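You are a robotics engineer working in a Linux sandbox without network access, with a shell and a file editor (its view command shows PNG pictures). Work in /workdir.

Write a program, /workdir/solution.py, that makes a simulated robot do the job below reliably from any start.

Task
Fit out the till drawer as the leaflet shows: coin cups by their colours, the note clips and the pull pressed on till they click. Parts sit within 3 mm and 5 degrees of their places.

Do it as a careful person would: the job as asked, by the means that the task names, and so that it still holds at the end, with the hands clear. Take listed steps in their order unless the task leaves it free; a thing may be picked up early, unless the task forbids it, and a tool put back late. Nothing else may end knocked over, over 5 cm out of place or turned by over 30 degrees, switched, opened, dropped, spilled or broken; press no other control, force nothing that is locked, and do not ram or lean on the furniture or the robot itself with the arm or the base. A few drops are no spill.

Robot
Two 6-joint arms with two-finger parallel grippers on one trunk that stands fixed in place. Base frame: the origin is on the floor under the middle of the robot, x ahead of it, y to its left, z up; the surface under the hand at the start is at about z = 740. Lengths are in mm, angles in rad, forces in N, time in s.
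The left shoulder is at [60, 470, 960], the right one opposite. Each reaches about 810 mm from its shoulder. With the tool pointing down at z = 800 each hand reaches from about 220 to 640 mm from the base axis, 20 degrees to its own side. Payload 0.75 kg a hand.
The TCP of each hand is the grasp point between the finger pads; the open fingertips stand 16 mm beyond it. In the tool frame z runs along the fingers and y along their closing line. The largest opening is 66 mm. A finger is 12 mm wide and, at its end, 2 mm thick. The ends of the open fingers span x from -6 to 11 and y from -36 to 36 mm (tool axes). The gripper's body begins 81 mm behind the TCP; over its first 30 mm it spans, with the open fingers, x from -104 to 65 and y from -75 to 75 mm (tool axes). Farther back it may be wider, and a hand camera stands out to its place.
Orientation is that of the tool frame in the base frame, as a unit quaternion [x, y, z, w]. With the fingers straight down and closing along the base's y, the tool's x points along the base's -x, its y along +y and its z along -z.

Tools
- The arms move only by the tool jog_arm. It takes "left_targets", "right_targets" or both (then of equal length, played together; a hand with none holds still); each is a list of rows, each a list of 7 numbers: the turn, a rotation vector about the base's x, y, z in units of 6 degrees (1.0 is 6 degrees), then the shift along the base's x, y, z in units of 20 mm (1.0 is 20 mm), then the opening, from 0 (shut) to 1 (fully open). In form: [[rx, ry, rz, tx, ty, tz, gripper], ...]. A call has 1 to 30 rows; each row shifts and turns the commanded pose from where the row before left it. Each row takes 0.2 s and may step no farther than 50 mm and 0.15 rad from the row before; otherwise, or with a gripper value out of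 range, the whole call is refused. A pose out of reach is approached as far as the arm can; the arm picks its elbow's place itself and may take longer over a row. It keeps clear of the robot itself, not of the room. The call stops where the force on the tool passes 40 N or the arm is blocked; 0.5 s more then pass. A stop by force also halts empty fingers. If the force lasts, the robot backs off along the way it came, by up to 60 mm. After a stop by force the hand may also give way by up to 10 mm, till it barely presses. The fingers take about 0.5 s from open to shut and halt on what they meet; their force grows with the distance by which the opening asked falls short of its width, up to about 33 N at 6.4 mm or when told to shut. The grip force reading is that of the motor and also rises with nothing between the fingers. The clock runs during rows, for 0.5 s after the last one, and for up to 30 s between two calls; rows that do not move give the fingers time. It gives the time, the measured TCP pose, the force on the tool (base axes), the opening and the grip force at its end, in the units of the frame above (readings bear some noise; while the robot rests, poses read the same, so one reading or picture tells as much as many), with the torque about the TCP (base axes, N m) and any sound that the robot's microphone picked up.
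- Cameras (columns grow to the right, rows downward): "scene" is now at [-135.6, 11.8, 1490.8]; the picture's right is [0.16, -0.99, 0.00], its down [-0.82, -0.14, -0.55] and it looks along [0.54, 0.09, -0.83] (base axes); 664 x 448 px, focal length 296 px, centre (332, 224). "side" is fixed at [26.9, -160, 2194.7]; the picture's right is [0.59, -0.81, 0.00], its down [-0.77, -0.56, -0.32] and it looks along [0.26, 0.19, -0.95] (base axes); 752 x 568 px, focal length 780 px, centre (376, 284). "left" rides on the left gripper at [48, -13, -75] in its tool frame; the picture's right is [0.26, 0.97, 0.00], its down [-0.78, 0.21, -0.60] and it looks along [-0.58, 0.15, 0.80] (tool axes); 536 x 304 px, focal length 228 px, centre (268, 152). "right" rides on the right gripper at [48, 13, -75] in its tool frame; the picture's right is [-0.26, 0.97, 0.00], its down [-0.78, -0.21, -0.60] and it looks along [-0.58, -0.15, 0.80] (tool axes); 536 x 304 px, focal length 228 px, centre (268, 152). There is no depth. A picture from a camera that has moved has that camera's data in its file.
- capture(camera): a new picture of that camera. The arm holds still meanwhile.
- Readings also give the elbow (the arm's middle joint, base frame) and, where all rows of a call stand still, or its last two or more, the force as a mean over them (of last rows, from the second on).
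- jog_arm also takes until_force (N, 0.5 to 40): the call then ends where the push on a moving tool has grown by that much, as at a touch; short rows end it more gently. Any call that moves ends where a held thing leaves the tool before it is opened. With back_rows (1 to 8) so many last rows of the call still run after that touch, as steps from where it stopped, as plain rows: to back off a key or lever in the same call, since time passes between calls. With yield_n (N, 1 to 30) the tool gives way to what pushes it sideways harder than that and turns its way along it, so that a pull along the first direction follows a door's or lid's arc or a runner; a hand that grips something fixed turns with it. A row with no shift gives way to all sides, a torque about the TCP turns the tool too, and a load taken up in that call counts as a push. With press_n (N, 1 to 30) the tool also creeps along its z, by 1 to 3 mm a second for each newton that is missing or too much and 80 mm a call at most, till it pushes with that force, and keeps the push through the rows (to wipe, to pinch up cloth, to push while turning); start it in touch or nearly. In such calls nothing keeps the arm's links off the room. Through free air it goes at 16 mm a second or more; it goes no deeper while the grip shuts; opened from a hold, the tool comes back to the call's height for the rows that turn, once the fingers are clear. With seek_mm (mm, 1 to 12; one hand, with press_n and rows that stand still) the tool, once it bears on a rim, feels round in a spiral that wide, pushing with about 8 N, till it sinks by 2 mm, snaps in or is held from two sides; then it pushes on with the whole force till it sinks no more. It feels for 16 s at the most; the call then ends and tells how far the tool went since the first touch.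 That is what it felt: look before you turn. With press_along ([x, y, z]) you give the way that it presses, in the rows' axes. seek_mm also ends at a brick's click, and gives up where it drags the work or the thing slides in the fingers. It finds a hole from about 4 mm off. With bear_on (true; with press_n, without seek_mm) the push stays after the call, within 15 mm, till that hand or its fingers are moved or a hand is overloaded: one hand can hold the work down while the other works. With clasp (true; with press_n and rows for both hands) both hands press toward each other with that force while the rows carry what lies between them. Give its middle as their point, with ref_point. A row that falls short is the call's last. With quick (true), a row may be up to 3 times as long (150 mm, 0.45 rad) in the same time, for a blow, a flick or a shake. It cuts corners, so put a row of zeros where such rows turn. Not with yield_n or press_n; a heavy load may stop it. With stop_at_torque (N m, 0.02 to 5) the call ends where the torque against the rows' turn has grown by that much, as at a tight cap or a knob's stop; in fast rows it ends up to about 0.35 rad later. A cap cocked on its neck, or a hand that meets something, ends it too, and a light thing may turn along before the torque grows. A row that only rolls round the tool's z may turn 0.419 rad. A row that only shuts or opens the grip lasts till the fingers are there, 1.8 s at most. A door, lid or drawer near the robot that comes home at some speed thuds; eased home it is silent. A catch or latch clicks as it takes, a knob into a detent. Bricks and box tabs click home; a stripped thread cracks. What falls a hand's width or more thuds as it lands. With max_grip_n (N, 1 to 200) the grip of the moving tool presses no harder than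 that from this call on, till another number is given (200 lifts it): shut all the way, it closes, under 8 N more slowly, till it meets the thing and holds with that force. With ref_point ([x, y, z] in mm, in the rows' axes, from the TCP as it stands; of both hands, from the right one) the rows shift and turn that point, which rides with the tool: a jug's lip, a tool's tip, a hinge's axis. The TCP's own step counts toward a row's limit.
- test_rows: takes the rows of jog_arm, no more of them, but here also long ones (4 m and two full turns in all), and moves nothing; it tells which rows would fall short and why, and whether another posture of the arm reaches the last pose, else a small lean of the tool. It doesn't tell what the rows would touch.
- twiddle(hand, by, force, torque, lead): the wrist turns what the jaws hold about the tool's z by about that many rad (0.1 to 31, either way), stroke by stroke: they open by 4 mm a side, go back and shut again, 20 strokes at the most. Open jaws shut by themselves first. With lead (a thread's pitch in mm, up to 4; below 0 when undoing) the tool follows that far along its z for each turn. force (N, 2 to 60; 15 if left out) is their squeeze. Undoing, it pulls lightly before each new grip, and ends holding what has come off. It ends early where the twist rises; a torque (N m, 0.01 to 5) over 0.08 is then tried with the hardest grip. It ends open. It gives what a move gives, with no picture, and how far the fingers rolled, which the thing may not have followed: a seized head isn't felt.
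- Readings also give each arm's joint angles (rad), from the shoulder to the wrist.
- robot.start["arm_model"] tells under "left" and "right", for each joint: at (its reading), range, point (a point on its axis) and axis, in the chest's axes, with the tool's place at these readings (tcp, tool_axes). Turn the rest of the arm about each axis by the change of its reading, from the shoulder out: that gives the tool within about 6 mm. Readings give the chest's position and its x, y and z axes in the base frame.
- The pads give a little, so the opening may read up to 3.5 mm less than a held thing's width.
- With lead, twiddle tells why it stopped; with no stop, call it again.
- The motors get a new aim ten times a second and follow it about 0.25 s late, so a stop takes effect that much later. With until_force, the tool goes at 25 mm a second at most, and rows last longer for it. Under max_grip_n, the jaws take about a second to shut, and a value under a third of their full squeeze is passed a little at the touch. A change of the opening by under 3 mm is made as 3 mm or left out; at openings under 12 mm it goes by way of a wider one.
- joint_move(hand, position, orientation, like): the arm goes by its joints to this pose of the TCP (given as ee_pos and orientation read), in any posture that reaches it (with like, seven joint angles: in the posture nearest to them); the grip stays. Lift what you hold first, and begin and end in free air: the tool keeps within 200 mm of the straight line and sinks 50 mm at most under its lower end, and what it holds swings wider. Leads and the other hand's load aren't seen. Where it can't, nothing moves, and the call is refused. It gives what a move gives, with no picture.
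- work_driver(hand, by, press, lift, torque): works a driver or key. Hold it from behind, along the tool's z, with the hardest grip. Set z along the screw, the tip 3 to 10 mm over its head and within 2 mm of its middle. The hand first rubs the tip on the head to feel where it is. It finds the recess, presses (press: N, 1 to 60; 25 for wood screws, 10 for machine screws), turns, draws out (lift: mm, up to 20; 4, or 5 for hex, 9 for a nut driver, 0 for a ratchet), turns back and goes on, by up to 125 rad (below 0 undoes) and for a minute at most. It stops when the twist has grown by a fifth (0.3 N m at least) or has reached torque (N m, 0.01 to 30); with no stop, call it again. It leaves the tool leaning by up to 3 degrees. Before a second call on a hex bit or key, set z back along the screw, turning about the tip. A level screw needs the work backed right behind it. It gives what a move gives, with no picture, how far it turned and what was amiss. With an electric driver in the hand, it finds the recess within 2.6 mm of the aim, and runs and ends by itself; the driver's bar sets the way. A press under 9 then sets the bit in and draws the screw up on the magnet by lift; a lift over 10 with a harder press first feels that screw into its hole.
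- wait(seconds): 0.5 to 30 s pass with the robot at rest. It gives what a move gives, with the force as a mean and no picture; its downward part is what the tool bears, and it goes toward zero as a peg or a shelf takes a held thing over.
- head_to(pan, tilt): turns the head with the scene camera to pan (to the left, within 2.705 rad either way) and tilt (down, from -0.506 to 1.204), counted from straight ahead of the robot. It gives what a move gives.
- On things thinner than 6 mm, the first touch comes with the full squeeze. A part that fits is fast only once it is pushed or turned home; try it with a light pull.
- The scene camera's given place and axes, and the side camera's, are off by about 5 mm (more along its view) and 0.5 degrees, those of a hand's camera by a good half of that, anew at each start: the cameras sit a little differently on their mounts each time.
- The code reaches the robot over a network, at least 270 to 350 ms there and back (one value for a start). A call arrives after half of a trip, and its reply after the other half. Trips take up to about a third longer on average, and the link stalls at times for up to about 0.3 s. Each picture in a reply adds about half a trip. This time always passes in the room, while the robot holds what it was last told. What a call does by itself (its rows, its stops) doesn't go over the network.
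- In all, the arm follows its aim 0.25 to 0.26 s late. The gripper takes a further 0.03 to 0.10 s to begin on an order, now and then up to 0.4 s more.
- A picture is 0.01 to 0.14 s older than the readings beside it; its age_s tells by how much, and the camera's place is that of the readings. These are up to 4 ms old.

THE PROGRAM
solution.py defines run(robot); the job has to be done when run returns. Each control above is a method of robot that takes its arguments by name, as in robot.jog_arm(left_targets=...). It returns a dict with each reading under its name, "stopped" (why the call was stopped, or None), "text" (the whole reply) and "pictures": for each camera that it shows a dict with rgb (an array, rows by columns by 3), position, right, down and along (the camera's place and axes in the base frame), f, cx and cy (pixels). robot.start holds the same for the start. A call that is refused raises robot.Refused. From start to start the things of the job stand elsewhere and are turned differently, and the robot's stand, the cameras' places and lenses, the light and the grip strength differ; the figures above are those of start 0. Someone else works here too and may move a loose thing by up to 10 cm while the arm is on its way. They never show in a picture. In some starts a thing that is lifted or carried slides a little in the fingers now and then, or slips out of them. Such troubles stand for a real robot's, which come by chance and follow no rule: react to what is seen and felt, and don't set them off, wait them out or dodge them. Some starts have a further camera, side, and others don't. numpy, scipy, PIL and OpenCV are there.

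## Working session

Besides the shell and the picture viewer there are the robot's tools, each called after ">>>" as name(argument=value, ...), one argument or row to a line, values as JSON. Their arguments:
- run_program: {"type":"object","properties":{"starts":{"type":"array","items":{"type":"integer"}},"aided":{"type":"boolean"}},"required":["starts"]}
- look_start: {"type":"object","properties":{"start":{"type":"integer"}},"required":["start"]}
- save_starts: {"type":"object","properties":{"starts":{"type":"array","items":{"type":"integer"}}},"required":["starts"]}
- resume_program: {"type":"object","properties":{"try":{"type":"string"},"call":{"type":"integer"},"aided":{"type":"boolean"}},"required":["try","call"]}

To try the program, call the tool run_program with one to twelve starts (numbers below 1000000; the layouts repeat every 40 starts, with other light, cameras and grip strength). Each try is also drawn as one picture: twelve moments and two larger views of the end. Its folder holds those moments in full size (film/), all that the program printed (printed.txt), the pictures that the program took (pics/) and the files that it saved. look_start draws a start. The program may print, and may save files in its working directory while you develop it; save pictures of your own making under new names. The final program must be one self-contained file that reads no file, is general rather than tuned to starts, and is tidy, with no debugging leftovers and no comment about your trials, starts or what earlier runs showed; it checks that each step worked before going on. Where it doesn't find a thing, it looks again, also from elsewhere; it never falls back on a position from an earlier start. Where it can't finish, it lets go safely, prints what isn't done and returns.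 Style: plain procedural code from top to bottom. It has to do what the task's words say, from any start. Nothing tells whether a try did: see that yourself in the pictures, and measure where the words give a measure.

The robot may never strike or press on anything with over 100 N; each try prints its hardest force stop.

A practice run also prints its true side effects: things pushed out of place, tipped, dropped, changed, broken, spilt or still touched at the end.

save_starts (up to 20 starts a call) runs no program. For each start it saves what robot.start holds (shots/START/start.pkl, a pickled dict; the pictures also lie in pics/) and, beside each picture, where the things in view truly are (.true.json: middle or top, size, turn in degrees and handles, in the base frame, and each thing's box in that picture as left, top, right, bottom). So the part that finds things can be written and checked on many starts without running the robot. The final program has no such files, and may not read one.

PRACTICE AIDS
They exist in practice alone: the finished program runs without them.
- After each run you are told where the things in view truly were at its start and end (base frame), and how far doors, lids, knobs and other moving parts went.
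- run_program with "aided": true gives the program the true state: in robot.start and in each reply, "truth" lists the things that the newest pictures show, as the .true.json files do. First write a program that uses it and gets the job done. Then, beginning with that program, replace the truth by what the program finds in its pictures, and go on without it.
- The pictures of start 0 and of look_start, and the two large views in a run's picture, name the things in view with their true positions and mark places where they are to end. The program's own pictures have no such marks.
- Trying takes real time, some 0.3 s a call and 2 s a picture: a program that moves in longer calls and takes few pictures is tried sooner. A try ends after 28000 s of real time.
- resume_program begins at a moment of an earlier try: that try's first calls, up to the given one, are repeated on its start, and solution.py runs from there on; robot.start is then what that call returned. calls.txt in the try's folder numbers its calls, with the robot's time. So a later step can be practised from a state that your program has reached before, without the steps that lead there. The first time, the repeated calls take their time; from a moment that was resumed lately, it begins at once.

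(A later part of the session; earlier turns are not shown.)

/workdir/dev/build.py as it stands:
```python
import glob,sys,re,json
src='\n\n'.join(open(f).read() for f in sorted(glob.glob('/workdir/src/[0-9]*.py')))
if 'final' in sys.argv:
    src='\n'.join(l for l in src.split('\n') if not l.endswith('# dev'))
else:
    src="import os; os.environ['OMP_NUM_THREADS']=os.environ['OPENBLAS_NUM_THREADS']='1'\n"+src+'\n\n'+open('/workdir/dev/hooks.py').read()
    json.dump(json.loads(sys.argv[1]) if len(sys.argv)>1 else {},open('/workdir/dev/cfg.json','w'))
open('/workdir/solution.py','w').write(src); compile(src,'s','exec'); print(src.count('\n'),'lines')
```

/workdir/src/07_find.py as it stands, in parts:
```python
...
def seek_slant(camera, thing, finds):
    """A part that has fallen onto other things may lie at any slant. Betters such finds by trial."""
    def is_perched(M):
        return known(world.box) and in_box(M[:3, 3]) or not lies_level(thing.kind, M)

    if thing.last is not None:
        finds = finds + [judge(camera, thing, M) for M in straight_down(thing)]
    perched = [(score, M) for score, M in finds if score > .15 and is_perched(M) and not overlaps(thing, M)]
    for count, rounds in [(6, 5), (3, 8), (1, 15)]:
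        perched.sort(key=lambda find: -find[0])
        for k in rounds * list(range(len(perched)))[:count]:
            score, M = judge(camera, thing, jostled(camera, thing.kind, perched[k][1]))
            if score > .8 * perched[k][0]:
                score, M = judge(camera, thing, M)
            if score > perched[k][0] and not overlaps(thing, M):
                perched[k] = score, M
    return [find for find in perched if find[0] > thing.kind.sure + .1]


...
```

```bash
cd /workdir && sed -i 's/Betters such finds by trial\./Betters such finds by random steps./' src/07_find.py && cat dev/hooks.py | head -220 && python3 dev/build.py '{"limit":800,"fails":1,"over":0.3}'
```

```text
# ---- dev hooks (not in the final program)
import os, pickle, time, sys, glob, json, traceback
np.set_printoptions(precision=2, suppress=True, linewidth=170)
class DevStop(BaseException): pass
DEV = Record(begun=0., calls=0, t=0., out=None, pics=[], jogs=[], last=None, truth=None, n=0, t0=time.time())
def dev_note(*a):
    if DEV.out is None: DEV.out = open('trace.txt', 'w')
    print('%d %.0f' % (DEV.calls, DEV.t), *[round(float(x), 2) if isinstance(x, (float, np.floating)) else x for x in a], file=DEV.out, flush=True)
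def dev_robot(robot):
    def wrap(name):
        def call(**kw):
            r = getattr(robot, name)(**kw); DEV.calls += 1; DEV.t = r.get('time_s', DEV.t); DEV.last = r
            odd = {k: v for k, v in r.items() if v is not None and k not in robot.start and k not in ("truth", "taken", "pictures") and v != "" and 'joints allow' not in k and 'mean' not in k and 'so far' not in k}
            if 'click' in r['text'] or 'sound' in r['text']: dev_note('SOUND', [l for l in r['text'].split('\n') if 'click' in l or 'sound' in l])
            if odd or r.get('stopped'): dev_note('  reply', name, r.get('stopped'), odd)
            if DEV.t - DEV.begun > CFG.get('limit', 500): dev_note('LIMIT'); raise DevStop()
            return r
        return call
    return Record(start=robot.start, Refused=robot.Refused, **{n: wrap(n) for n in ('jog_arm', 'capture', 'joint_move', 'head_to', 'wait')})
def dev_reply(arm, rows, reply): pass
def dev_jog(arm, touching):
    r = DEV.last
    with open('jogs.pkl', 'ab') as f: pickle.dump(dict(call=DEV.calls, side=arm.side, aim=arm.aim, want=arm.want, q=arm.q, way=arm.way, sag=arm.sag, touching=touching, synced=arm.synced, held=arm.held and arm.held.name, F=np.r_[r[arm.name + '_wrist_force'], r[arm.name + '_wrist_torque']]), f)
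def dev_snap(camera, reply):
    DEV.n += 1; DEV.shot = reply['pictures'][camera.name]; DEV.truth = reply.get('truth'); os.makedirs('v', exist_ok=True)
    cv2.imwrite('v/%d.png' % DEV.calls, np.asarray(DEV.shot['rgb'])[..., 2::-1]); DEV.piccall = DEV.calls
def dev_done(camera):
    with open('views.pkl', 'ab') as f:
        pickle.dump(dict(call=DEV.piccall, cam=camera.name, C=pose(camera), f=DEV.shot['f'], cx=DEV.shot['cx'], cy=DEV.shot['cy'], truth=DEV.truth,
                         bodies=[(n.name + ('%d' % (n.M[1, 3] > 0 or n is n.parent.fingers[1]) if 'finger' in n.name else ''), pose(n)) for n in world.nodes if n.shape is not None and known(n)]), f)
def dev_fit(camera, thing, f, tag=''):
    if f is not None: dev_note('    fit', camera.name[0], thing.name, tag, 'n%d s%.2f w%.2f u%.0f' % (f.count, f.score, f.weakest, f.surprise), 'd%.1f' % norm(f.twist[:3]), '' if quality(f) > thing.kind.fair else 'BAD')
def dev_truth(tag):
    if not DEV.truth: return
    for t in DEV.truth:
        c = [n for n in [world.box] + world.parts if known(n) and n.name.split()[-1] == t['name'].split()[-1]]
        if not c: continue
        d = [apply(pose(n), np.array([0, 0, 27.]) if n is world.box else np.zeros(3)) - t['centre'] for n in c]; k = np.argmin(norm(d, axis=1))
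        if c[k] is world.box or c[k].parent is not None or in_box(pose(c[k])[:3, 3]): dev_note('    truth', tag, t['name'], d[k].round(1), t['yaw'], t['tilt'])
CFG = json.load(open('/workdir/dev/cfg.json'))
def dev_step(k):
    steps = CFG.get('steps')
    if steps is not None and k not in steps and k >= 0: return False
    dev_note('STEP', k, world.places[k].kind.name, 'cpu %.0f' % time.process_time(), 'real %.0f' % (time.time() - DEV.t0))
    robot, world.robot = world.robot, None; DEV.begun = DEV.t
    for n in world.nodes:
        if hasattr(n, 'pic'): n.pic = Record(f=n.pic.f, size=n.pic.size, centre=n.pic.centre)
    with open('ck_%d.pkl' % DEV.calls, 'wb') as f: pickle.dump((DEV.calls, DEV.t, world), f)
    open('ck_%d_%.1f.t' % (DEV.calls, DEV.t), 'w'); world.robot = robot
    return True
def dev_resume(robot):
    if robot.start['time_s'] < 1: return False
    src = CFG['resume']
    DEV.calls, DEV.t, w = pickle.load(open('/workdir/runs/%s/ck_%d.pkl' % tuple(src), 'rb'))
    vars(world).update(vars(w)); world.robot = robot; DEV.begun = DEV.t
    exec(CFG.get('exec', ''))
    if CFG.get("rekind"):
        for old, new in zip(world.places, list_places()): vars(old).update({**vars(new), "part": old.part, "done": old.done, "mate": new.mate and world.places[old.number - 1]})
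        for name, kind in make_kinds().items(): vars(world.kinds[name]).update(vars(kind))
        for n in [world.box] + world.parts: n.shape = n.kind.shape; n.inspected = False
        for name in {part.name for part in world.parts}: study(world.kinds[name])
    return True
def dev_survey():
    for arm in world.arms: park(arm)
    snap(world.scene); dev_done(world.scene); out = []
    for t in DEV.truth or []:
        c = [n for n in [world.box] + world.parts if known(n) and n.name.split()[-1] == t['name'].split()[-1] and ('divider' not in n.name or n.name == t['name'])]
        if not c: out.append(t['name'] + ' MISSING'); continue
        d = [apply(pose(n), n.shape.middle) - t['centre'] for n in c]; k = np.argmin(norm(d, axis=1))
        out.append('%s%s %.0f' % (t['name'].split()[-1][0], '' if certainty(c[k]) > 3 else '?', norm(d[k])))
    print('SURVEY t=%.0f' % DEV.t, ' '.join(out), 'unknown:', [n.name for n in world.fixtures + world.parts if not known(n)])
real_travel = travel; DEV.dropped = set()
def travel(arm, M):
    if arm.held and id(arm.held) not in DEV.dropped and np.random.random() < CFG.get('drop', 0) * (1 + 5 * (arm.held.name == 'pull')) and arm.synced:
        DEV.dropped.add(id(arm.held))
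        path = paced(arm.side, route(arm, backward(arm.side, M)), 32)
        jog(arm, path[:np.random.randint(1, min(len(path), CFG.get('far', 99)) + 1)]); part = arm.held
        dev_note('MARK', 'DROP', pose(part)[:3, 3].round())
        lose(part); set_fingers(arm, 66); send(standing(arm, 3))
        raise Trouble('a part slipped out of the fingers')
    real_travel(arm, M)
real_insert = insert
def insert(arm, place, again):
    if id(arm.held) not in DEV.dropped and np.random.random() < CFG.get('over', 0) * (1 if place.mate else .4 if place.wall.any() else .15):
        part = arm.held; DEV.dropped.add(id(part))
        slide(arm, shift(*np.random.normal(size=2) * 4, np.random.uniform(0, 10)) @ arm.M)
        dev_note('MARK', 'DROP', miss(part, place).mean(0).round())
        lose(part); set_fingers(arm, 66); send(standing(arm, 3))
        raise Trouble('a part slipped out of the fingers')
    return real_insert(arm, place, again)
real_press = press
def press(arm, way, force, reach):
    place = next_place()
    if CFG.get('soft') and place and (place.number == 14 and arm.held and place.refits == 0 or place.number == 16 and place.refits == 0):
        force = min(force, 2)
    real_press(arm, way, force, reach)
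def dev_state():
    return ' '.join('%d%s' % (p.number, '' if p.done else '!') for p in world.places if p.number in CFG.get('steps', range(19)))
def run(robot):
    global print
    robot = dev_robot(robot); say = print; times = []
    print = lambda *a, **k: say(*a, **k) if 'file' in k or 'SURVEY' in str(a[0]) else None
    try:
        if not dev_resume(robot):
            set_up(robot)
            if not any(try_to(survey) for _ in range(5)): return
            dev_step(-2)
            any(try_to(bring_box, world.places) is not None for _ in range(3))
        for k, place in enumerate(world.places):
            if not place.done and dev_step(k):
                try:
                    while not place.done and place.tries < 35:
                        now = next_place()
                        if now.tries >= 35: break
                        work_on(now)
                except DevStop:
                    DEV.begun = DEV.t; try_to(recover)
                except Exception:
                    dev_note('CRASH', traceback.format_exc()); say('CRASH', traceback.format_exc()[-300:]); try_to(recover)
                times.append('%d%s:%.0f' % (k, '' if place.done else '!!', DEV.t))
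                if not place.done and (CFG.get('halt') or sum('!' in t for t in times) >= CFG.get('fails', 3)): break
        dev_step(-1)
        if known(world.box) and over_table(apply(pose(world.box), RIM)).min() < -15:
            any(try_to(bring_box, []) is not None for _ in range(3))
        any(try_to(rest_arms) for _ in range(3))
        snap(world.scene); dev_done(world.scene)
    except DevStop: pass
    finally: say(' '.join(times))
2959 lines
```

>>> run_program(
  starts=[225,226,227,228,229,230,231,232,233,234,235,236],
  aided=true,
)

```text
start 225: the program ran to its end; ended at 2935 s after 1385 calls; force stops 0; side effects: none; picture: runs/058_start225/film.png
truly, at the start (base frame, mm): till drawer box middle [491.0, -101.0, 767.0], turned -87.0 degrees; long divider middle [452.0, -325.0, 757.0], turned 4.0 degrees; long divider middle [455.0, -362.0, 757.0], turned 4.0 degrees; short divider middle [458.0, -400.0, 757.0], turned 4.0 degrees; short divider middle [461.0, -438.0, 757.0], turned 4.0 degrees; short divider middle [463.0, -476.0, 757.0], turned 4.0 degrees; oak front middle [449.0, -282.0, 767.0], turned -176.0 degrees; coin cup middle [359.0, 290.0, 760.0], turned -98.0 degrees; coin cup middle [306.0, 367.0, 760.0], turned -160.0 degrees; coin cup middle [477.0, 149.0, 760.0], turned -54.0 degrees; coin cup middle [390.0, 117.0, 760.0], turned -112.0 degrees; coin cup middle [376.0, 366.0, 760.0], turned -126.0 degrees; coin cup middle [281.0, 282.0, 760.0], turned 38.0 degrees; coin cup middle [301.0, 130.0, 760.0], turned -132.0 degrees; coin cup middle [292.0, 203.0, 760.0], turned -74.0 degrees; brass pull middle [320.0, -139.0, 748.0], turned -116.0 degrees
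truly, at the end (base frame, mm): till drawer box middle [514.0, -43.0, 767.0], turned -62.0 degrees; long divider middle [443.0, -81.0, 761.0], turned 118.0 degrees; long divider middle [492.0, -55.0, 761.0], turned 118.0 degrees; short divider middle [519.0, -40.0, 761.0], turned 29.0 degrees; short divider middle [553.0, -104.0, 761.0], turned 28.0 degrees; short divider middle [485.0, 23.0, 761.0], turned 28.0 degrees; oak front middle [422.0, -93.0, 771.0], turned -62.0 degrees; coin cup middle [424.0, 13.0, 768.0], turned 118.0 degrees; coin cup middle [442.0, -22.0, 768.0], turned -62.0 degrees; coin cup middle [409.0, 41.0, 768.0], turned -62.0 degrees; coin cup middle [492.0, -114.0, 768.0], turned -62.0 degrees; coin cup middle [458.0, -51.0, 768.0], turned -62.0 degrees; coin cup middle [476.0, -85.0, 768.0], turned 118.0 degrees; coin cup middle [526.0, -177.0, 768.0], turned 118.0 degrees; coin cup middle [511.0, -149.0, 768.0], turned -62.0 degrees; brass pull middle [410.0, -99.0, 771.0], turned -62.0 degrees
SURVEY t=135 b 4 d 3 d 3 d? 4 d? 3 d? 4 f? 3 c 4 c 3 c 4 c 4 c 4 c 3 c 3 c 3 p 4 unknown: []
0:253 1:326 2:419 3:518 4:654 5:740 6:853 7:1000 8:1215 9:1318 10:1442 11:1531 12:1661 13:2202 14:2302 15:2459 16:2649 17:2744 18:2922

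start 226: the program ran to its end; ended at 2348 s after 1115 calls; force stops 0; side effects: none; picture: runs/058_start226/film.png
truly, at the start (base frame, mm): till drawer box middle [529.0, 10.0, 767.0], turned 5.0 degrees; long divider middle [460.0, -273.0, 757.0], turned 0.0 degrees; long divider middle [463.0, -311.0, 757.0], turned 0.0 degrees; short divider middle [460.0, -349.0, 757.0], turned 0.0 degrees; short divider middle [460.0, -387.0, 757.0], turned 0.0 degrees; short divider middle [460.0, -425.0, 757.0], turned 0.0 degrees; oak front middle [497.0, -177.0, 763.0], turned 177.0 degrees; coin cup middle [444.0, 350.0, 760.0], turned -152.0 degrees; coin cup middle [303.0, 454.0, 760.0], turned 117.0 degrees; coin cup middle [420.0, 206.0, 760.0], turned -105.0 degrees; coin cup middle [319.0, 260.0, 760.0], turned -95.0 degrees; coin cup middle [402.0, 421.0, 760.0], turned 62.0 degrees; coin cup middle [357.0, 321.0, 760.0], turned -100.0 degrees; coin cup middle [339.0, 203.0, 760.0], turned -77.0 degrees; coin cup middle [427.0, 274.0, 760.0], turned 97.0 degrees; brass pull middle [318.0, -57.0, 748.0], turned -108.0 degrees
truly, at the end (base frame, mm): till drawer box middle [450.0, 34.0, 767.0], turned -3.0 degrees; long divider middle [446.0, -47.0, 761.0], turned -3.0 degrees; long divider middle [449.0, 9.0, 761.0], turned 177.0 degrees; short divider middle [378.0, 43.0, 761.0], turned 87.0 degrees; short divider middle [522.0, 37.0, 761.0], turned 87.0 degrees; short divider middle [450.0, 40.0, 761.0], turned 87.0 degrees; oak front middle [446.0, -71.0, 771.0], turned -3.0 degrees; coin cup middle [323.0, -14.0, 768.0], turned 177.0 degrees; coin cup middle [356.0, -15.0, 768.0], turned -3.0 degrees; coin cup middle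 [395.0, -17.0, 768.0], turned 177.0 degrees; coin cup middle [466.0, -20.0, 768.0], turned 177.0 degrees; coin cup middle [427.0, -19.0, 768.0], turned 177.0 degrees; coin cup middle [498.0, -22.0, 768.0], turned 177.0 degrees; coin cup middle [572.0, -25.0, 768.0], turned 177.0 degrees; coin cup middle [539.0, -23.0, 768.0], turned 177.0 degrees; brass pull middle [445.0, -84.0, 771.0], turned -3.0 degrees
SURVEY t=138 b 1 d 1 d 1 d? 2 d? 2 d 2 f 2 c 1 c 2 c 2 c 1 c 1 c 2 c 1 c 1 p 1 unknown: []
0:276 1:336 2:434 3:540 4:690 5:846 6:926 7:1004 8:1077 9:1198 10:1279 11:1451 12:1564 13:1826 14:1895 15:2015 16:2145 17:2261 18:2337

start 227: the program ran to its end; ended at 2127 s after 1015 calls; force stops 0; side effects: none; picture: runs/058_start227/film.png
truly, at the start (base frame, mm): till drawer box middle [565.0, 78.0, 767.0], turned -84.0 degrees; long divider middle [557.0, -180.0, 757.0], turned 6.0 degrees; long divider middle [561.0, -218.0, 757.0], turned 6.0 degrees; short divider middle [565.0, -256.0, 757.0], turned 6.0 degrees; short divider middle [569.0, -293.0, 757.0], turned 6.0 degrees; short divider middle [573.0, -331.0, 757.0], turned 6.0 degrees; oak front middle [553.0, -137.0, 767.0], turned -174.0 degrees; coin cup middle [461.0, 421.0, 760.0], turned -119.0 degrees; coin cup middle [360.0, 485.0, 760.0], turned 19.0 degrees; coin cup middle [440.0, 266.0, 760.0], turned 175.0 degrees; coin cup middle [367.0, 330.0, 760.0], turned -142.0 degrees; coin cup middle [462.0, 505.0, 760.0], turned -131.0 degrees; coin cup middle [358.0, 394.0, 760.0], turned -94.0 degrees; coin cup middle [361.0, 222.0, 760.0], turned 13.0 degrees; coin cup middle [472.0, 351.0, 760.0], turned 18.0 degrees; brass pull middle [365.0, 105.0, 748.0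], turned -93.0 degrees
truly, at the end (base frame, mm): till drawer box middle [467.0, 65.0, 767.0], turned -83.0 degrees; long divider middle [387.0, 54.0, 761.0], turned 97.0 degrees; long divider middle [442.0, 62.0, 761.0], turned 97.0 degrees; short divider middle [464.0, 137.0, 761.0], turned 7.0 degrees; short divider middle [473.0, 65.0, 761.0], turned 7.0 degrees; short divider middle [483.0, -6.0, 761.0], turned 7.0 degrees; oak front middle [363.0, 52.0, 771.0], turned -83.0 degrees; coin cup middle [408.0, 110.0, 768.0], turned -83.0 degrees; coin cup middle [398.0, 181.0, 768.0], turned -83.0 degrees; coin cup middle [403.0, 149.0, 768.0], turned -83.0 degrees; coin cup middle [417.0, 39.0, 768.0], turned 97.0 degrees; coin cup middle [412.0, 78.0, 768.0], turned 97.0 degrees; coin cup middle [421.0, 6.0, 768.0], turned 97.0 degrees; coin cup middle [431.0, -65.0, 768.0], turned 98.0 degrees; coin cup middle [426.0, -33.0, 768.0], turned 97.0 degrees; brass pull middle [350.0, 50.0, 771.0], turned 97.0 degrees
SURVEY t=158 b 3 d 4 d 4 d? 4 d? 3 d? 3 f 3 c 4 c 4 c 3 c 3 c 3 c 4 c 2 c 73 p 2 unknown: []
0:318 1:389 2:540 3:659 4:755 5:834 6:915 7:1008 8:1107 9:1182 10:1254 11:1333 12:1450 13:1573 14:1636 15:1756 16:1883 17:2006 18:2117

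start 228: the program ran to its end; ended at 2728 s after 1278 calls; force stops 0; side effects: none; picture: runs/058_start228/film.png
truly, at the start (base frame, mm): till drawer box middle [490.0, -132.0, 767.0], turned -97.0 degrees; long divider middle [428.0, -358.0, 757.0], turned -2.0 degrees; long divider middle [427.0, -396.0, 757.0], turned -2.0 degrees; short divider middle [425.0, -434.0, 757.0], turned -2.0 degrees; short divider middle [424.0, -472.0, 757.0], turned -2.0 degrees; short divider middle [422.0, -510.0, 757.0], turned -2.0 degrees; oak front middle [430.0, -315.0, 767.0], turned 178.0 degrees; coin cup middle [406.0, 259.0, 760.0], turned -99.0 degrees; coin cup middle [374.0, 346.0, 760.0], turned 68.0 degrees; coin cup middle [413.0, 124.0, 760.0], turned -130.0 degrees; coin cup middle [348.0, 190.0, 760.0], turned -85.0 degrees; coin cup middle [419.0, 432.0, 760.0], turned 12.0 degrees; coin cup middle [296.0, 253.0, 760.0], turned -86.0 degrees; coin cup middle [309.0, 103.0, 760.0], turned -99.0 degrees; coin cup middle [504.0, 173.0, 760.0], turned 81.0 degrees; brass pull middle [303.0, 12.0, 748.0], turned -74.0 degrees
truly, at the end (base frame, mm): till drawer box middle [427.0, -107.0, 767.0], turned -100.0 degrees; long divider middle [402.0, -103.0, 761.0], turned 80.0 degrees; long divider middle [347.0, -93.0, 761.0], turned -100.0 degrees; short divider middle [420.0, -179.0, 761.0], turned -10.0 degrees; short divider middle [433.0, -108.0, 761.0], turned -10.0 degrees; short divider middle [445.0, -37.0, 761.0], turned -10.0 degrees; oak front middle [323.0, -89.0, 771.0], turned -100.0 degrees; coin cup middle [396.0, 25.0, 768.0], turned -100.0 degrees; coin cup middle [384.0, -46.0, 768.0], turned 80.0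 degrees; coin cup middle [390.0, -8.0, 768.0], turned -100.0 degrees; coin cup middle [371.0, -117.0, 768.0], turned 80.0 degrees; coin cup middle [378.0, -78.0, 768.0], turned 80.0 degrees; coin cup middle [366.0, -149.0, 768.0], turned 80.0 degrees; coin cup middle [353.0, -220.0, 768.0], turned 80.0 degrees; coin cup middle [359.0, -188.0, 768.0], turned 80.0 degrees; brass pull middle [310.0, -87.0, 771.0], turned -100.0 degrees
SURVEY t=165 b 3 d 5 d 5 d? 4 d? 5 d 5 f 4 c 3 c 3 c 3 c 3 c 4 c 3 c 3 c 3 p 3 unknown: []
0:301 1:470 2:570 3:676 4:768 5:857 6:942 7:1116 8:1264 9:1375 10:1522 11:1620 12:1710 13:1871 14:1987 15:2059 16:2173 17:2321 18:2717

start 229: the program ran to its end; ended at 2837 s after 1354 calls; force stops 0; side effects: none; picture: runs/058_start229/film.png
truly, at the start (base frame, mm): till drawer box middle [450.0, -124.0, 767.0], turned 7.0 degrees; long divider middle [374.0, -366.0, 757.0], turned -2.0 degrees; long divider middle [373.0, -404.0, 757.0], turned -2.0 degrees; short divider middle [371.0, -442.0, 757.0], turned -2.0 degrees; short divider middle [370.0, -480.0, 757.0], turned -2.0 degrees; short divider middle [368.0, -517.0, 757.0], turned -2.0 degrees; oak front middle [376.0, -323.0, 767.0], turned 178.0 degrees; coin cup middle [383.0, 282.0, 760.0], turned -135.0 degrees; coin cup middle [263.0, 362.0, 760.0], turned 91.0 degrees; coin cup middle [392.0, 69.0, 760.0], turned 10.0 degrees; coin cup middle [258.0, 182.0, 760.0], turned 44.0 degrees; coin cup middle [376.0, 362.0, 760.0], turned 30.0 degrees; coin cup middle [298.0, 293.0, 760.0], turned -111.0 degrees; coin cup middle [308.0, 102.0, 760.0], turned -111.0 degrees; coin cup middle [356.0, 177.0, 760.0], turned -119.0 degrees; brass pull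 middle [235.0, -131.0, 748.0], turned -73.0 degrees
truly, at the end (base frame, mm): till drawer box middle [462.0, -115.0, 767.0], turned 7.0 degrees; long divider middle [471.0, -195.0, 761.0], turned 7.0 degrees; long divider middle [465.0, -140.0, 761.0], turned 7.0 degrees; short divider middle [389.0, -117.0, 761.0], turned 96.0 degrees; short divider middle [461.0, -109.0, 761.0], turned 96.0 degrees; short divider middle [533.0, -101.0, 761.0], turned 96.0 degrees; oak front middle [475.0, -219.0, 771.0], turned 7.0 degrees; coin cup middle [376.0, -178.0, 768.0], turned -173.0 degrees; coin cup middle [344.0, -182.0, 768.0], turned 7.0 degrees; coin cup middle [415.0, -173.0, 768.0], turned 7.0 degrees; coin cup middle [519.0, -161.0, 768.0], turned -173.0 degrees; coin cup middle [448.0, -170.0, 768.0], turned 7.0 degrees; coin cup middle [487.0, -165.0, 768.0], turned -173.0 degrees; coin cup middle [591.0, -153.0, 768.0], turned -173.0 degrees; coin cup middle [558.0, -157.0, 768.0], turned -173.0 degrees; brass pull middle [476.0, -232.0, 771.0], turned 7.0 degrees
SURVEY t=151 b 5 d 3 d 4 d 3 d 3 d 5 f 4 c 7 c 8 c 6 c 7 c 8 c 7 c 6 c 6 p 4 unknown: []
0:298 1:369 2:645 3:738 4:1082 5:1196 6:1306 7:1490 8:1714 9:1878 10:1978 11:2182 12:2268 13:2367 14:2441 15:2530 16:2633 17:2724 18:2828

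start 230: the program ran to its end; ended at 2254 s after 1091 calls; force stops 0; side effects: none; picture: runs/058_start230/film.png
truly, at the start (base frame, mm): till drawer box middle [418.0, -21.0, 767.0], turned -101.0 degrees; long divider middle [369.0, -268.0, 757.0], turned -5.0 degrees; long divider middle [365.0, -306.0, 757.0], turned -5.0 degrees; short divider middle [362.0, -344.0, 757.0], turned -5.0 degrees; short divider middle [359.0, -382.0, 757.0], turned -5.0 degrees; short divider middle [355.0, -420.0, 757.0], turned -5.0 degrees; oak front middle [373.0, -225.0, 767.0], turned 175.0 degrees; coin cup middle [463.0, 389.0, 760.0], turned 17.0 degrees; coin cup middle [304.0, 437.0, 760.0], turned 41.0 degrees; coin cup middle [399.0, 194.0, 760.0], turned -3.0 degrees; coin cup middle [387.0, 323.0, 760.0], turned -94.0 degrees; coin cup middle [379.0, 437.0, 760.0], turned 165.0 degrees; coin cup middle [290.0, 352.0, 760.0], turned -104.0 degrees; coin cup middle [305.0, 195.0, 760.0], turned -113.0 degrees; coin cup middle [284.0, 280.0, 760.0], turned -123.0 degrees; brass pull middle [255.0, 57.0, 748.0], turned -92.0 degrees
truly, at the end (base frame, mm): till drawer box middle [416.0, -19.0, 767.0], turned -82.0 degrees; long divider middle [336.0, -30.0, 761.0], turned 98.0 degrees; long divider middle [391.0, -22.0, 761.0], turned 98.0 degrees; short divider middle [411.0, 53.0, 761.0], turned 8.0 degrees; short divider middle [432.0, -89.0, 761.0], turned 8.0 degrees; short divider middle [422.0, -18.0, 761.0], turned 8.0 degrees; oak front middle [312.0, -34.0, 771.0], turned -82.0 degrees; coin cup middle [345.0, 97.0, 768.0], turned -82.0 degrees; coin cup middle [356.0, 26.0, 768.0], turned -82.0 degrees; coin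 cup middle [350.0, 65.0, 768.0], turned -82.0 degrees; coin cup middle [366.0, -45.0, 768.0], turned -82.0 degrees; coin cup middle [360.0, -6.0, 768.0], turned 98.0 degrees; coin cup middle [371.0, -77.0, 768.0], turned 98.0 degrees; coin cup middle [381.0, -149.0, 768.0], turned 98.0 degrees; coin cup middle [376.0, -117.0, 768.0], turned -82.0 degrees; brass pull middle [299.0, -35.0, 771.0], turned -82.0 degrees
SURVEY t=128 b 3 d 4 d 4 d? 5 d? 4 d 4 f 4 c 4 c 3 c 3 c 3 c 3 c 3 c 3 c 3 p 3 unknown: []
0:238 1:314 2:430 3:528 4:621 5:760 6:838 7:1009 8:1119 9:1194 10:1264 11:1402 12:1550 13:1642 14:1701 15:1804 16:1880 17:1984 18:2244

start 231: the program ran to its end; ended at 2194 s after 1064 calls; force stops 0; side effects: none; picture: runs/058_start231/film.png
truly, at the start (base frame, mm): till drawer box middle [520.0, -126.0, 767.0], turned 4.0 degrees; long divider middle [464.0, -354.0, 757.0], turned 4.0 degrees; long divider middle [467.0, -392.0, 757.0], turned 4.0 degrees; short divider middle [469.0, -430.0, 757.0], turned 4.0 degrees; short divider middle [472.0, -468.0, 757.0], turned 4.0 degrees; short divider middle [474.0, -506.0, 757.0], turned 4.0 degrees; oak front middle [462.0, -311.0, 767.0], turned -176.0 degrees; coin cup middle [378.0, 241.0, 760.0], turned -80.0 degrees; coin cup middle [290.0, 323.0, 760.0], turned -74.0 degrees; coin cup middle [419.0, 61.0, 760.0], turned 119.0 degrees; coin cup middle [285.0, 170.0, 760.0], turned -101.0 degrees; coin cup middle [268.0, 417.0, 760.0], turned -68.0 degrees; coin cup middle [292.0, 245.0, 760.0], turned -124.0 degrees; coin cup middle [302.0, 57.0, 760.0], turned -168.0 degrees; coin cup middle [424.0, 147.0, 760.0], turned -148.0 degrees; brass pull middle [356.0, 38.0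, 748.0], turned -85.0 degrees
truly, at the end (base frame, mm): till drawer box middle [450.0, -7.0, 767.0], turned -12.0 degrees; long divider middle [433.0, -86.0, 761.0], turned -12.0 degrees; long divider middle [445.0, -31.0, 761.0], turned 168.0 degrees; short divider middle [380.0, 14.0, 761.0], turned 78.0 degrees; short divider middle [522.0, -16.0, 761.0], turned 78.0 degrees; short divider middle [451.0, -1.0, 761.0], turned 78.0 degrees; oak front middle [429.0, -109.0, 771.0], turned -12.0 degrees; coin cup middle [348.0, -39.0, 768.0], turned 168.0 degrees; coin cup middle [317.0, -33.0, 768.0], turned -12.0 degrees; coin cup middle [387.0, -48.0, 768.0], turned -12.0 degrees; coin cup middle [457.0, -62.0, 768.0], turned -12.0 degrees; coin cup middle [419.0, -54.0, 768.0], turned 168.0 degrees; coin cup middle [489.0, -69.0, 768.0], turned -12.0 degrees; coin cup middle [528.0, -77.0, 768.0], turned 168.0 degrees; coin cup middle [561.0, -84.0, 768.0], turned 168.0 degrees; brass pull middle [426.0, -122.0, 771.0], turned 168.0 degrees
SURVEY t=149 b 3 d 3 d 4 d? 4 d 4 d? 5 f? 2 c 6 c 7 c 4 c 5 c 8 c 6 c 4 c 4 p 3 unknown: []
0:410 1:474 2:563 3:651 4:734 5:815 6:900 7:966 8:1129 9:1270 10:1385 11:1464 12:1597 13:1780 14:1835 15:1888 16:1967 17:2074 18:2185

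start 232: the program ran to its end; ended at 2684 s after 1233 calls; force stops 0; side effects: none; picture: runs/058_start232/film.png
truly, at the start (base frame, mm): till drawer box middle [510.0, -25.0, 767.0], turned 90.0 degrees; long divider middle [502.0, -288.0, 757.0], turned 1.0 degrees; long divider middle [502.0, -326.0, 757.0], turned 1.0 degrees; short divider middle [503.0, -364.0, 757.0], turned 1.0 degrees; short divider middle [504.0, -402.0, 757.0], turned 1.0 degrees; short divider middle [504.0, -440.0, 757.0], turned 1.0 degrees; oak front middle [501.0, -245.0, 767.0], turned -179.0 degrees; coin cup middle [436.0, 317.0, 760.0], turned -7.0 degrees; coin cup middle [367.0, 402.0, 760.0], turned 85.0 degrees; coin cup middle [510.0, 192.0, 760.0], turned -125.0 degrees; coin cup middle [371.0, 237.0, 760.0], turned -85.0 degrees; coin cup middle [509.0, 408.0, 760.0], turned -112.0 degrees; coin cup middle [364.0, 306.0, 760.0], turned 92.0 degrees; coin cup middle [352.0, 181.0, 760.0], turned -79.0 degrees; coin cup middle [443.0, 252.0, 760.0], turned -98.0 degrees; brass pull middle [349.0, 35.0, 748.0], turned -83.0 degrees
truly, at the end (base frame, mm): till drawer box middle [415.0, 185.0, 767.0], turned 92.0 degrees; long divider middle [441.0, 186.0, 761.0], turned 92.0 degrees; long divider middle [497.0, 188.0, 761.0], turned 92.0 degrees; short divider middle [408.0, 257.0, 761.0], turned -178.0 degrees; short divider middle [412.0, 113.0, 761.0], turned -178.0 degrees; short divider middle [410.0, 185.0, 761.0], turned -178.0 degrees; oak front middle [520.0, 188.0, 771.0], turned 92.0 degrees; coin cup middle [470.0, 134.0, 768.0], turned -88.0 degrees; coin cup middle [473.0, 62.0, 768.0], turned 92.0 degrees; coin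 cup middle [472.0, 95.0, 768.0], turned 92.0 degrees; coin cup middle [467.0, 238.0, 768.0], turned 92.0 degrees; coin cup middle [469.0, 167.0, 768.0], turned -88.0 degrees; coin cup middle [468.0, 206.0, 768.0], turned -88.0 degrees; coin cup middle [464.0, 312.0, 768.0], turned -88.0 degrees; coin cup middle [466.0, 279.0, 768.0], turned 92.0 degrees; brass pull middle [533.0, 189.0, 771.0], turned 92.0 degrees
SURVEY t=161 b 5 d 4 d 4 d? 3 d? 3 d? 4 f 3 c 6 c 6 c 5 c 5 c 6 c 5 c 4 c 6 p 4 unknown: []
0:363 1:433 2:543 3:647 4:740 5:838 6:1105 7:1287 8:1426 9:1509 10:1602 11:1911 12:1985 13:2070 14:2241 15:2368 16:2434 17:2537 18:2673

start 233: the program ran to its end; ended at 2561 s after 1216 calls; force stops 0; side effects: none; picture: runs/058_start233/film.png
truly, at the start (base frame, mm): till drawer box middle [613.0, -66.0, 767.0], turned 102.0 degrees; long divider middle [539.0, -322.0, 757.0], turned 0.0 degrees; long divider middle [539.0, -360.0, 757.0], turned 0.0 degrees; short divider middle [548.0, -398.0, 757.0], turned 0.0 degrees; short divider middle [539.0, -436.0, 757.0], turned 0.0 degrees; short divider middle [539.0, -474.0, 757.0], turned 0.0 degrees; oak front middle [539.0, -279.0, 767.0], turned -180.0 degrees; coin cup middle [528.0, 287.0, 760.0], turned 122.0 degrees; coin cup middle [427.0, 381.0, 760.0], turned 91.0 degrees; coin cup middle [502.0, 151.0, 760.0], turned -94.0 degrees; coin cup middle [399.0, 192.0, 760.0], turned -78.0 degrees; coin cup middle [513.0, 421.0, 760.0], turned 139.0 degrees; coin cup middle [397.0, 288.0, 760.0], turned -58.0 degrees; coin cup middle [405.0, 16.0, 760.0], turned 116.0 degrees; coin cup middle [394.0, 134.0, 760.0], turned -105.0 degrees; brass pull middle [421.0, -71.0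, 748.0], turned -99.0 degrees
truly, at the end (base frame, mm): till drawer box middle [464.0, 171.0, 767.0], turned 89.0 degrees; long divider middle [545.0, 171.0, 761.0], turned 89.0 degrees; long divider middle [489.0, 171.0, 761.0], turned 89.0 degrees; short divider middle [457.0, 100.0, 761.0], turned 179.0 degrees; short divider middle [458.0, 172.0, 761.0], turned 179.0 degrees; short divider middle [459.0, 244.0, 761.0], turned 179.0 degrees; oak front middle [569.0, 170.0, 771.0], turned 89.0 degrees; coin cup middle [516.0, 48.0, 768.0], turned 89.0 degrees; coin cup middle [516.0, 119.0, 768.0], turned 89.0 degrees; coin cup middle [516.0, 80.0, 768.0], turned 89.0 degrees; coin cup middle [518.0, 191.0, 768.0], turned -91.0 degrees; coin cup middle [517.0, 151.0, 768.0], turned 89.0 degrees; coin cup middle [518.0, 224.0, 768.0], turned 90.0 degrees; coin cup middle [518.0, 263.0, 768.0], turned 89.0 degrees; coin cup middle [518.0, 295.0, 768.0], turned -91.0 degrees; brass pull middle [582.0, 170.0, 771.0], turned -91.0 degrees
SURVEY t=147 b 6 d 4 d 3 d? 4 d? 4 d? 3 f 4 c 8 c 8 c 6 c 6 c 9 c 7 c 5 c 6 p 5 unknown: []
0:404 1:473 2:585 3:690 4:809 5:930 6:1083 7:1365 8:1495 9:1587 10:1657 11:1736 12:1815 13:1888 14:1970 15:2068 16:2171 17:2350 18:2512

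start 234: the program ran to its end; ended at 2363 s after 1133 calls; force stops 0; side effects: none; picture: runs/058_start234/film.png
truly, at the start (base frame, mm): till drawer box middle [443.0, -34.0, 767.0], turned -99.0 degrees; long divider middle [355.0, -265.0, 757.0], turned -7.0 degrees; long divider middle [351.0, -303.0, 757.0], turned -7.0 degrees; short divider middle [347.0, -341.0, 757.0], turned -7.0 degrees; short divider middle [342.0, -378.0, 757.0], turned -7.0 degrees; short divider middle [338.0, -416.0, 757.0], turned -7.0 degrees; oak front middle [360.0, -222.0, 767.0], turned 173.0 degrees; coin cup middle [404.0, 336.0, 760.0], turned 108.0 degrees; coin cup middle [332.0, 354.0, 760.0], turned 20.0 degrees; coin cup middle [384.0, 221.0, 760.0], turned -105.0 degrees; coin cup middle [278.0, 254.0, 760.0], turned -101.0 degrees; coin cup middle [415.0, 423.0, 760.0], turned 54.0 degrees; coin cup middle [266.0, 352.0, 760.0], turned 149.0 degrees; coin cup middle [229.0, 165.0, 760.0], turned 173.0 degrees; coin cup middle [357.0, 276.0, 760.0], turned -98.0 degrees; brass pull middle [277.0, 100.0, 748.0], turned -89.0 degrees
truly, at the end (base frame, mm): till drawer box middle [429.0, -33.0, 767.0], turned -92.0 degrees; long divider middle [348.0, -29.0, 761.0], turned 88.0 degrees; long divider middle [404.0, -32.0, 761.0], turned 88.0 degrees; short divider middle [438.0, 39.0, 761.0], turned -2.0 degrees; short divider middle [435.0, -33.0, 761.0], turned -2.0 degrees; short divider middle [432.0, -105.0, 761.0], turned -2.0 degrees; oak front middle [324.0, -29.0, 771.0], turned -92.0 degrees; coin cup middle [379.0, 61.0, 768.0], turned 88.0 degrees; coin cup middle [380.0, 94.0, 768.0], turned -92.0 degrees; coin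 cup middle [378.0, 22.0, 768.0], turned -92.0 degrees; coin cup middle [375.0, -50.0, 768.0], turned 88.0 degrees; coin cup middle [373.0, -83.0, 768.0], turned -92.0 degrees; coin cup middle [376.0, -10.0, 768.0], turned -92.0 degrees; coin cup middle [371.0, -155.0, 768.0], turned -92.0 degrees; coin cup middle [372.0, -122.0, 768.0], turned 88.0 degrees; brass pull middle [311.0, -28.0, 771.0], turned -92.0 degrees
SURVEY t=136 b 3 d 2 d 2 d? 3 d? 3 d? 3 f? 3 c 4 c 5 c 4 c? 3 c 5 c 3 c 3 c 4 p 2 unknown: []
0:261 1:336 2:444 3:542 4:630 5:723 6:801 7:874 8:952 9:1057 10:1167 11:1306 12:1432 13:1529 14:1594 15:1702 16:1796 17:1904 18:2353

start 235: the program ran to its end; ended at 2327 s after 1140 calls; force stops 0; side effects: none; picture: runs/058_start235/film.png
truly, at the start (base frame, mm): till drawer box middle [500.0, -4.0, 767.0], turned 103.0 degrees; long divider middle [400.0, -247.0, 757.0], turned 0.0 degrees; long divider middle [400.0, -285.0, 757.0], turned 0.0 degrees; short divider middle [400.0, -323.0, 757.0], turned 0.0 degrees; short divider middle [400.0, -361.0, 757.0], turned 0.0 degrees; short divider middle [400.0, -399.0, 757.0], turned 0.0 degrees; oak front middle [400.0, -204.0, 767.0], turned -180.0 degrees; coin cup middle [293.0, 225.0, 760.0], turned -79.0 degrees; coin cup middle [254.0, 412.0, 760.0], turned -106.0 degrees; coin cup middle [309.0, 144.0, 760.0], turned 95.0 degrees; coin cup middle [282.0, 294.0, 760.0], turned -69.0 degrees; coin cup middle [388.0, 447.0, 760.0], turned -112.0 degrees; coin cup middle [369.0, 383.0, 760.0], turned -97.0 degrees; coin cup middle [274.0, 52.0, 760.0], turned 52.0 degrees; coin cup middle [376.0, 276.0, 760.0], turned -89.0 degrees; brass pull middle [270.0, -34.0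, 748.0], turned -87.0 degrees
truly, at the end (base frame, mm): till drawer box middle [411.0, 35.0, 767.0], turned 126.0 degrees; long divider middle [431.0, 50.0, 761.0], turned -54.0 degrees; long divider middle [477.0, 83.0, 761.0], turned -54.0 degrees; short divider middle [449.0, -26.0, 761.0], turned -144.0 degrees; short divider middle [364.0, 90.0, 761.0], turned -143.0 degrees; short divider middle [406.0, 32.0, 761.0], turned -143.0 degrees; oak front middle [496.0, 98.0, 771.0], turned 126.0 degrees; coin cup middle [528.0, -33.0, 768.0], turned -53.0 degrees; coin cup middle [485.0, 25.0, 768.0], turned -54.0 degrees; coin cup middle [509.0, -7.0, 768.0], turned -53.0 degrees; coin cup middle [465.0, 51.0, 768.0], turned 127.0 degrees; coin cup middle [442.0, 83.0, 768.0], turned 126.0 degrees; coin cup middle [422.0, 109.0, 768.0], turned -53.0 degrees; coin cup middle [380.0, 167.0, 768.0], turned 126.0 degrees; coin cup middle [399.0, 141.0, 768.0], turned -54.0 degrees; brass pull middle [506.0, 106.0, 771.0], turned 126.0 degrees
SURVEY t=141 b 1 d 2 d 2 d? 1 d? 2 d? 1 f 2 c 2 c 2 c 1 c 2 c 2 c 2 c 1 c 2 p 1 unknown: []
0:350 1:441 2:546 3:635 4:748 5:851 6:935 7:1043 8:1153 9:1228 10:1303 11:1374 12:1446 13:1515 14:1595 15:1685 16:1790 17:1884 18:2316

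start 236: the program ran to its end; ended at 2211 s after 1063 calls; force stops 0; side effects: none; picture: runs/058_start236/film.png
truly, at the start (base frame, mm): till drawer box middle [477.0, -21.0, 767.0], turned -80.0 degrees; long divider middle [476.0, -251.0, 757.0], turned 4.0 degrees; long divider middle [479.0, -289.0, 757.0], turned 4.0 degrees; short divider middle [482.0, -327.0, 757.0], turned 4.0 degrees; short divider middle [485.0, -364.0, 757.0], turned 4.0 degrees; short divider middle [488.0, -402.0, 757.0], turned 4.0 degrees; oak front middle [472.0, -208.0, 767.0], turned -176.0 degrees; coin cup middle [438.0, 358.0, 760.0], turned 85.0 degrees; coin cup middle [269.0, 471.0, 760.0], turned 92.0 degrees; coin cup middle [369.0, 207.0, 760.0], turned -70.0 degrees; coin cup middle [283.0, 297.0, 760.0], turned -79.0 degrees; coin cup middle [382.0, 433.0, 760.0], turned -161.0 degrees; coin cup middle [287.0, 366.0, 760.0], turned 120.0 degrees; coin cup middle [296.0, 179.0, 760.0], turned -33.0 degrees; coin cup middle [381.0, 288.0, 760.0], turned 15.0 degrees; brass pull middle [304.0, 0.0, 748.0], turned -87.0 degrees
truly, at the end (base frame, mm): till drawer box middle [446.0, -11.0, 767.0], turned -71.0 degrees; long divider middle [370.0, -38.0, 761.0], turned 109.0 degrees; long divider middle [423.0, -19.0, 761.0], turned 109.0 degrees; short divider middle [476.0, -77.0, 761.0], turned 19.0 degrees; short divider middle [452.0, -9.0, 761.0], turned 19.0 degrees; short divider middle [428.0, 59.0, 761.0], turned 19.0 degrees; oak front middle [347.0, -45.0, 771.0], turned -71.0 degrees; coin cup middle [365.0, 58.0, 768.0], turned 109.0 degrees; coin cup middle [378.0, 21.0, 768.0], turned 109.0 degrees; coin cup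 middle [354.0, 89.0, 768.0], turned -71.0 degrees; coin cup middle [402.0, -47.0, 768.0], turned 110.0 degrees; coin cup middle [389.0, -10.0, 768.0], turned 109.0 degrees; coin cup middle [413.0, -78.0, 768.0], turned -70.0 degrees; coin cup middle [426.0, -115.0, 768.0], turned -71.0 degrees; coin cup middle [437.0, -146.0, 768.0], turned -71.0 degrees; brass pull middle [335.0, -50.0, 771.0], turned 109.0 degrees
SURVEY t=140 b 6 d 6 d 7 d 6 d 6 d? 6 f? 7 c 6 c 5 c 5 c? 4 c 5 c 4 c 5 c 5 p 4 unknown: []
0:263 1:335 2:419 3:504 4:590 5:664 6:740 7:967 8:1111 9:1187 10:1272 11:1356 12:1426 13:1592 14:1714 15:1823 16:1919 17:2089 18:2201
```

```bash
cd /workdir; grep -c CRASH runs/058_*/trace.txt; grep -h "MARK DROP" runs/058_*/trace.txt | wc -l; ls runs/058_start225 | grep -v ck_ ; cd dev; python3 st.py 058 18 2>&1 | cut -c1-400 | head -30
```

```text
runs/058_start225/trace.txt:0
runs/058_start226/trace.txt:0
runs/058_start227/trace.txt:0
runs/058_start228/trace.txt:0
runs/058_start229/trace.txt:0
runs/058_start230/trace.txt:0
runs/058_start231/trace.txt:0
runs/058_start232/trace.txt:0
runs/058_start233/trace.txt:0
runs/058_start234/trace.txt:0
runs/058_start235/trace.txt:0
runs/058_start236/trace.txt:0
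22
calls.txt
film
film.png
jogs.pkl
pics
printed.txt
solution.py
trace.txt
v
views.pkl
225 18 @1287 R10 a5 -4/-4 P12 P16 P20 P24 [1324]!stopped in row 6 (left hand):! P28 [1325]!stopped in row 5 (left hand):! P32 P36 [1327]!stopped in row 6 (left hand):! -25/-23 -22/-20 a4 -3/-3 P12 P16 P20 P24 *snap [1371]!stopped in row 6 (left hand):! -0/0 R(0/1)
226 18 @1073 R10 a2 -1/-1 P12 P16 *snap 1/1 R(2/2)
227 18 @957 L10 R10 a3 -2/-2 P12 P16 P20 *snap -1/-0 R(0/0)
228 18 @1067 L10 L10 a2 -6/-6 -21/-20 a4 -6/-6 -22/-21 a4 -7/-6 -18/-18 a4 [1183]!the pull does not go in! SLID1 L10 a3 -5/-5 -21/-20 a3 -5/-5 P12 P16 P20 *snap 1/1 R(1/1)
229 18 @1293 R12 R10 a3 -2/-2 P12 P16 *snap -0/0 R(-0/1)
230 18 @958 R10 *thud [968]!a part slipped out of the! c [993]!the fingers met something on the! L15.6 R10 a3 -2/-1 P12 P16 P20 P24 *snap 0/1 R(-1/1)
231 18 @1003 L10 R10 a2 -2/-1 P12 P16 *snap 1/1 R(-0/-0)
232 18 @1168 SLID3 L10 a3 -2/-1 P12 *snap 0/0 R(-0/1)
233 18 @1117 SLID3 R10 L10 a3 -2/-2 P12 P16 P20 *snap 0/1 R(0/1)
234 18 @895 L10 a2 -5/-5 -20/-20 a2 DROP [ 3. -12. -0.] [940]!a part slipped out of the! c L10 a4 -5/-5 -22/-21 a3 -7/-7 -21/-21 a2 -5/-5 -22/-22 a2 -6/-6 -22/-21 a2 -6/-5 -22/-21 a2 -5/-5 -22/-22 [1080]!the pull does not go in! L10 a2 -5/-4 P12 P16 P20 *snap 0/1 R(0/1)
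235 18 @917 SLID1 L10 a2 -6/-5 -21/-20 a4 -6/-6 -21/-20 a3 -6/-6 -21/-20 a3 -5/-5 -20/-20 a2 -7/-5 -20/-19 a3 -6/-6 -20/-19 [1087]!the pull does not go in! L10 a2 -5/-4 P12 P16 *snap 0/0 R(-2/-2)
236 18 @1007 L10 R10 a2 -1/-1 P12 P16 P20 *snap 0/1 R(0/1)
```

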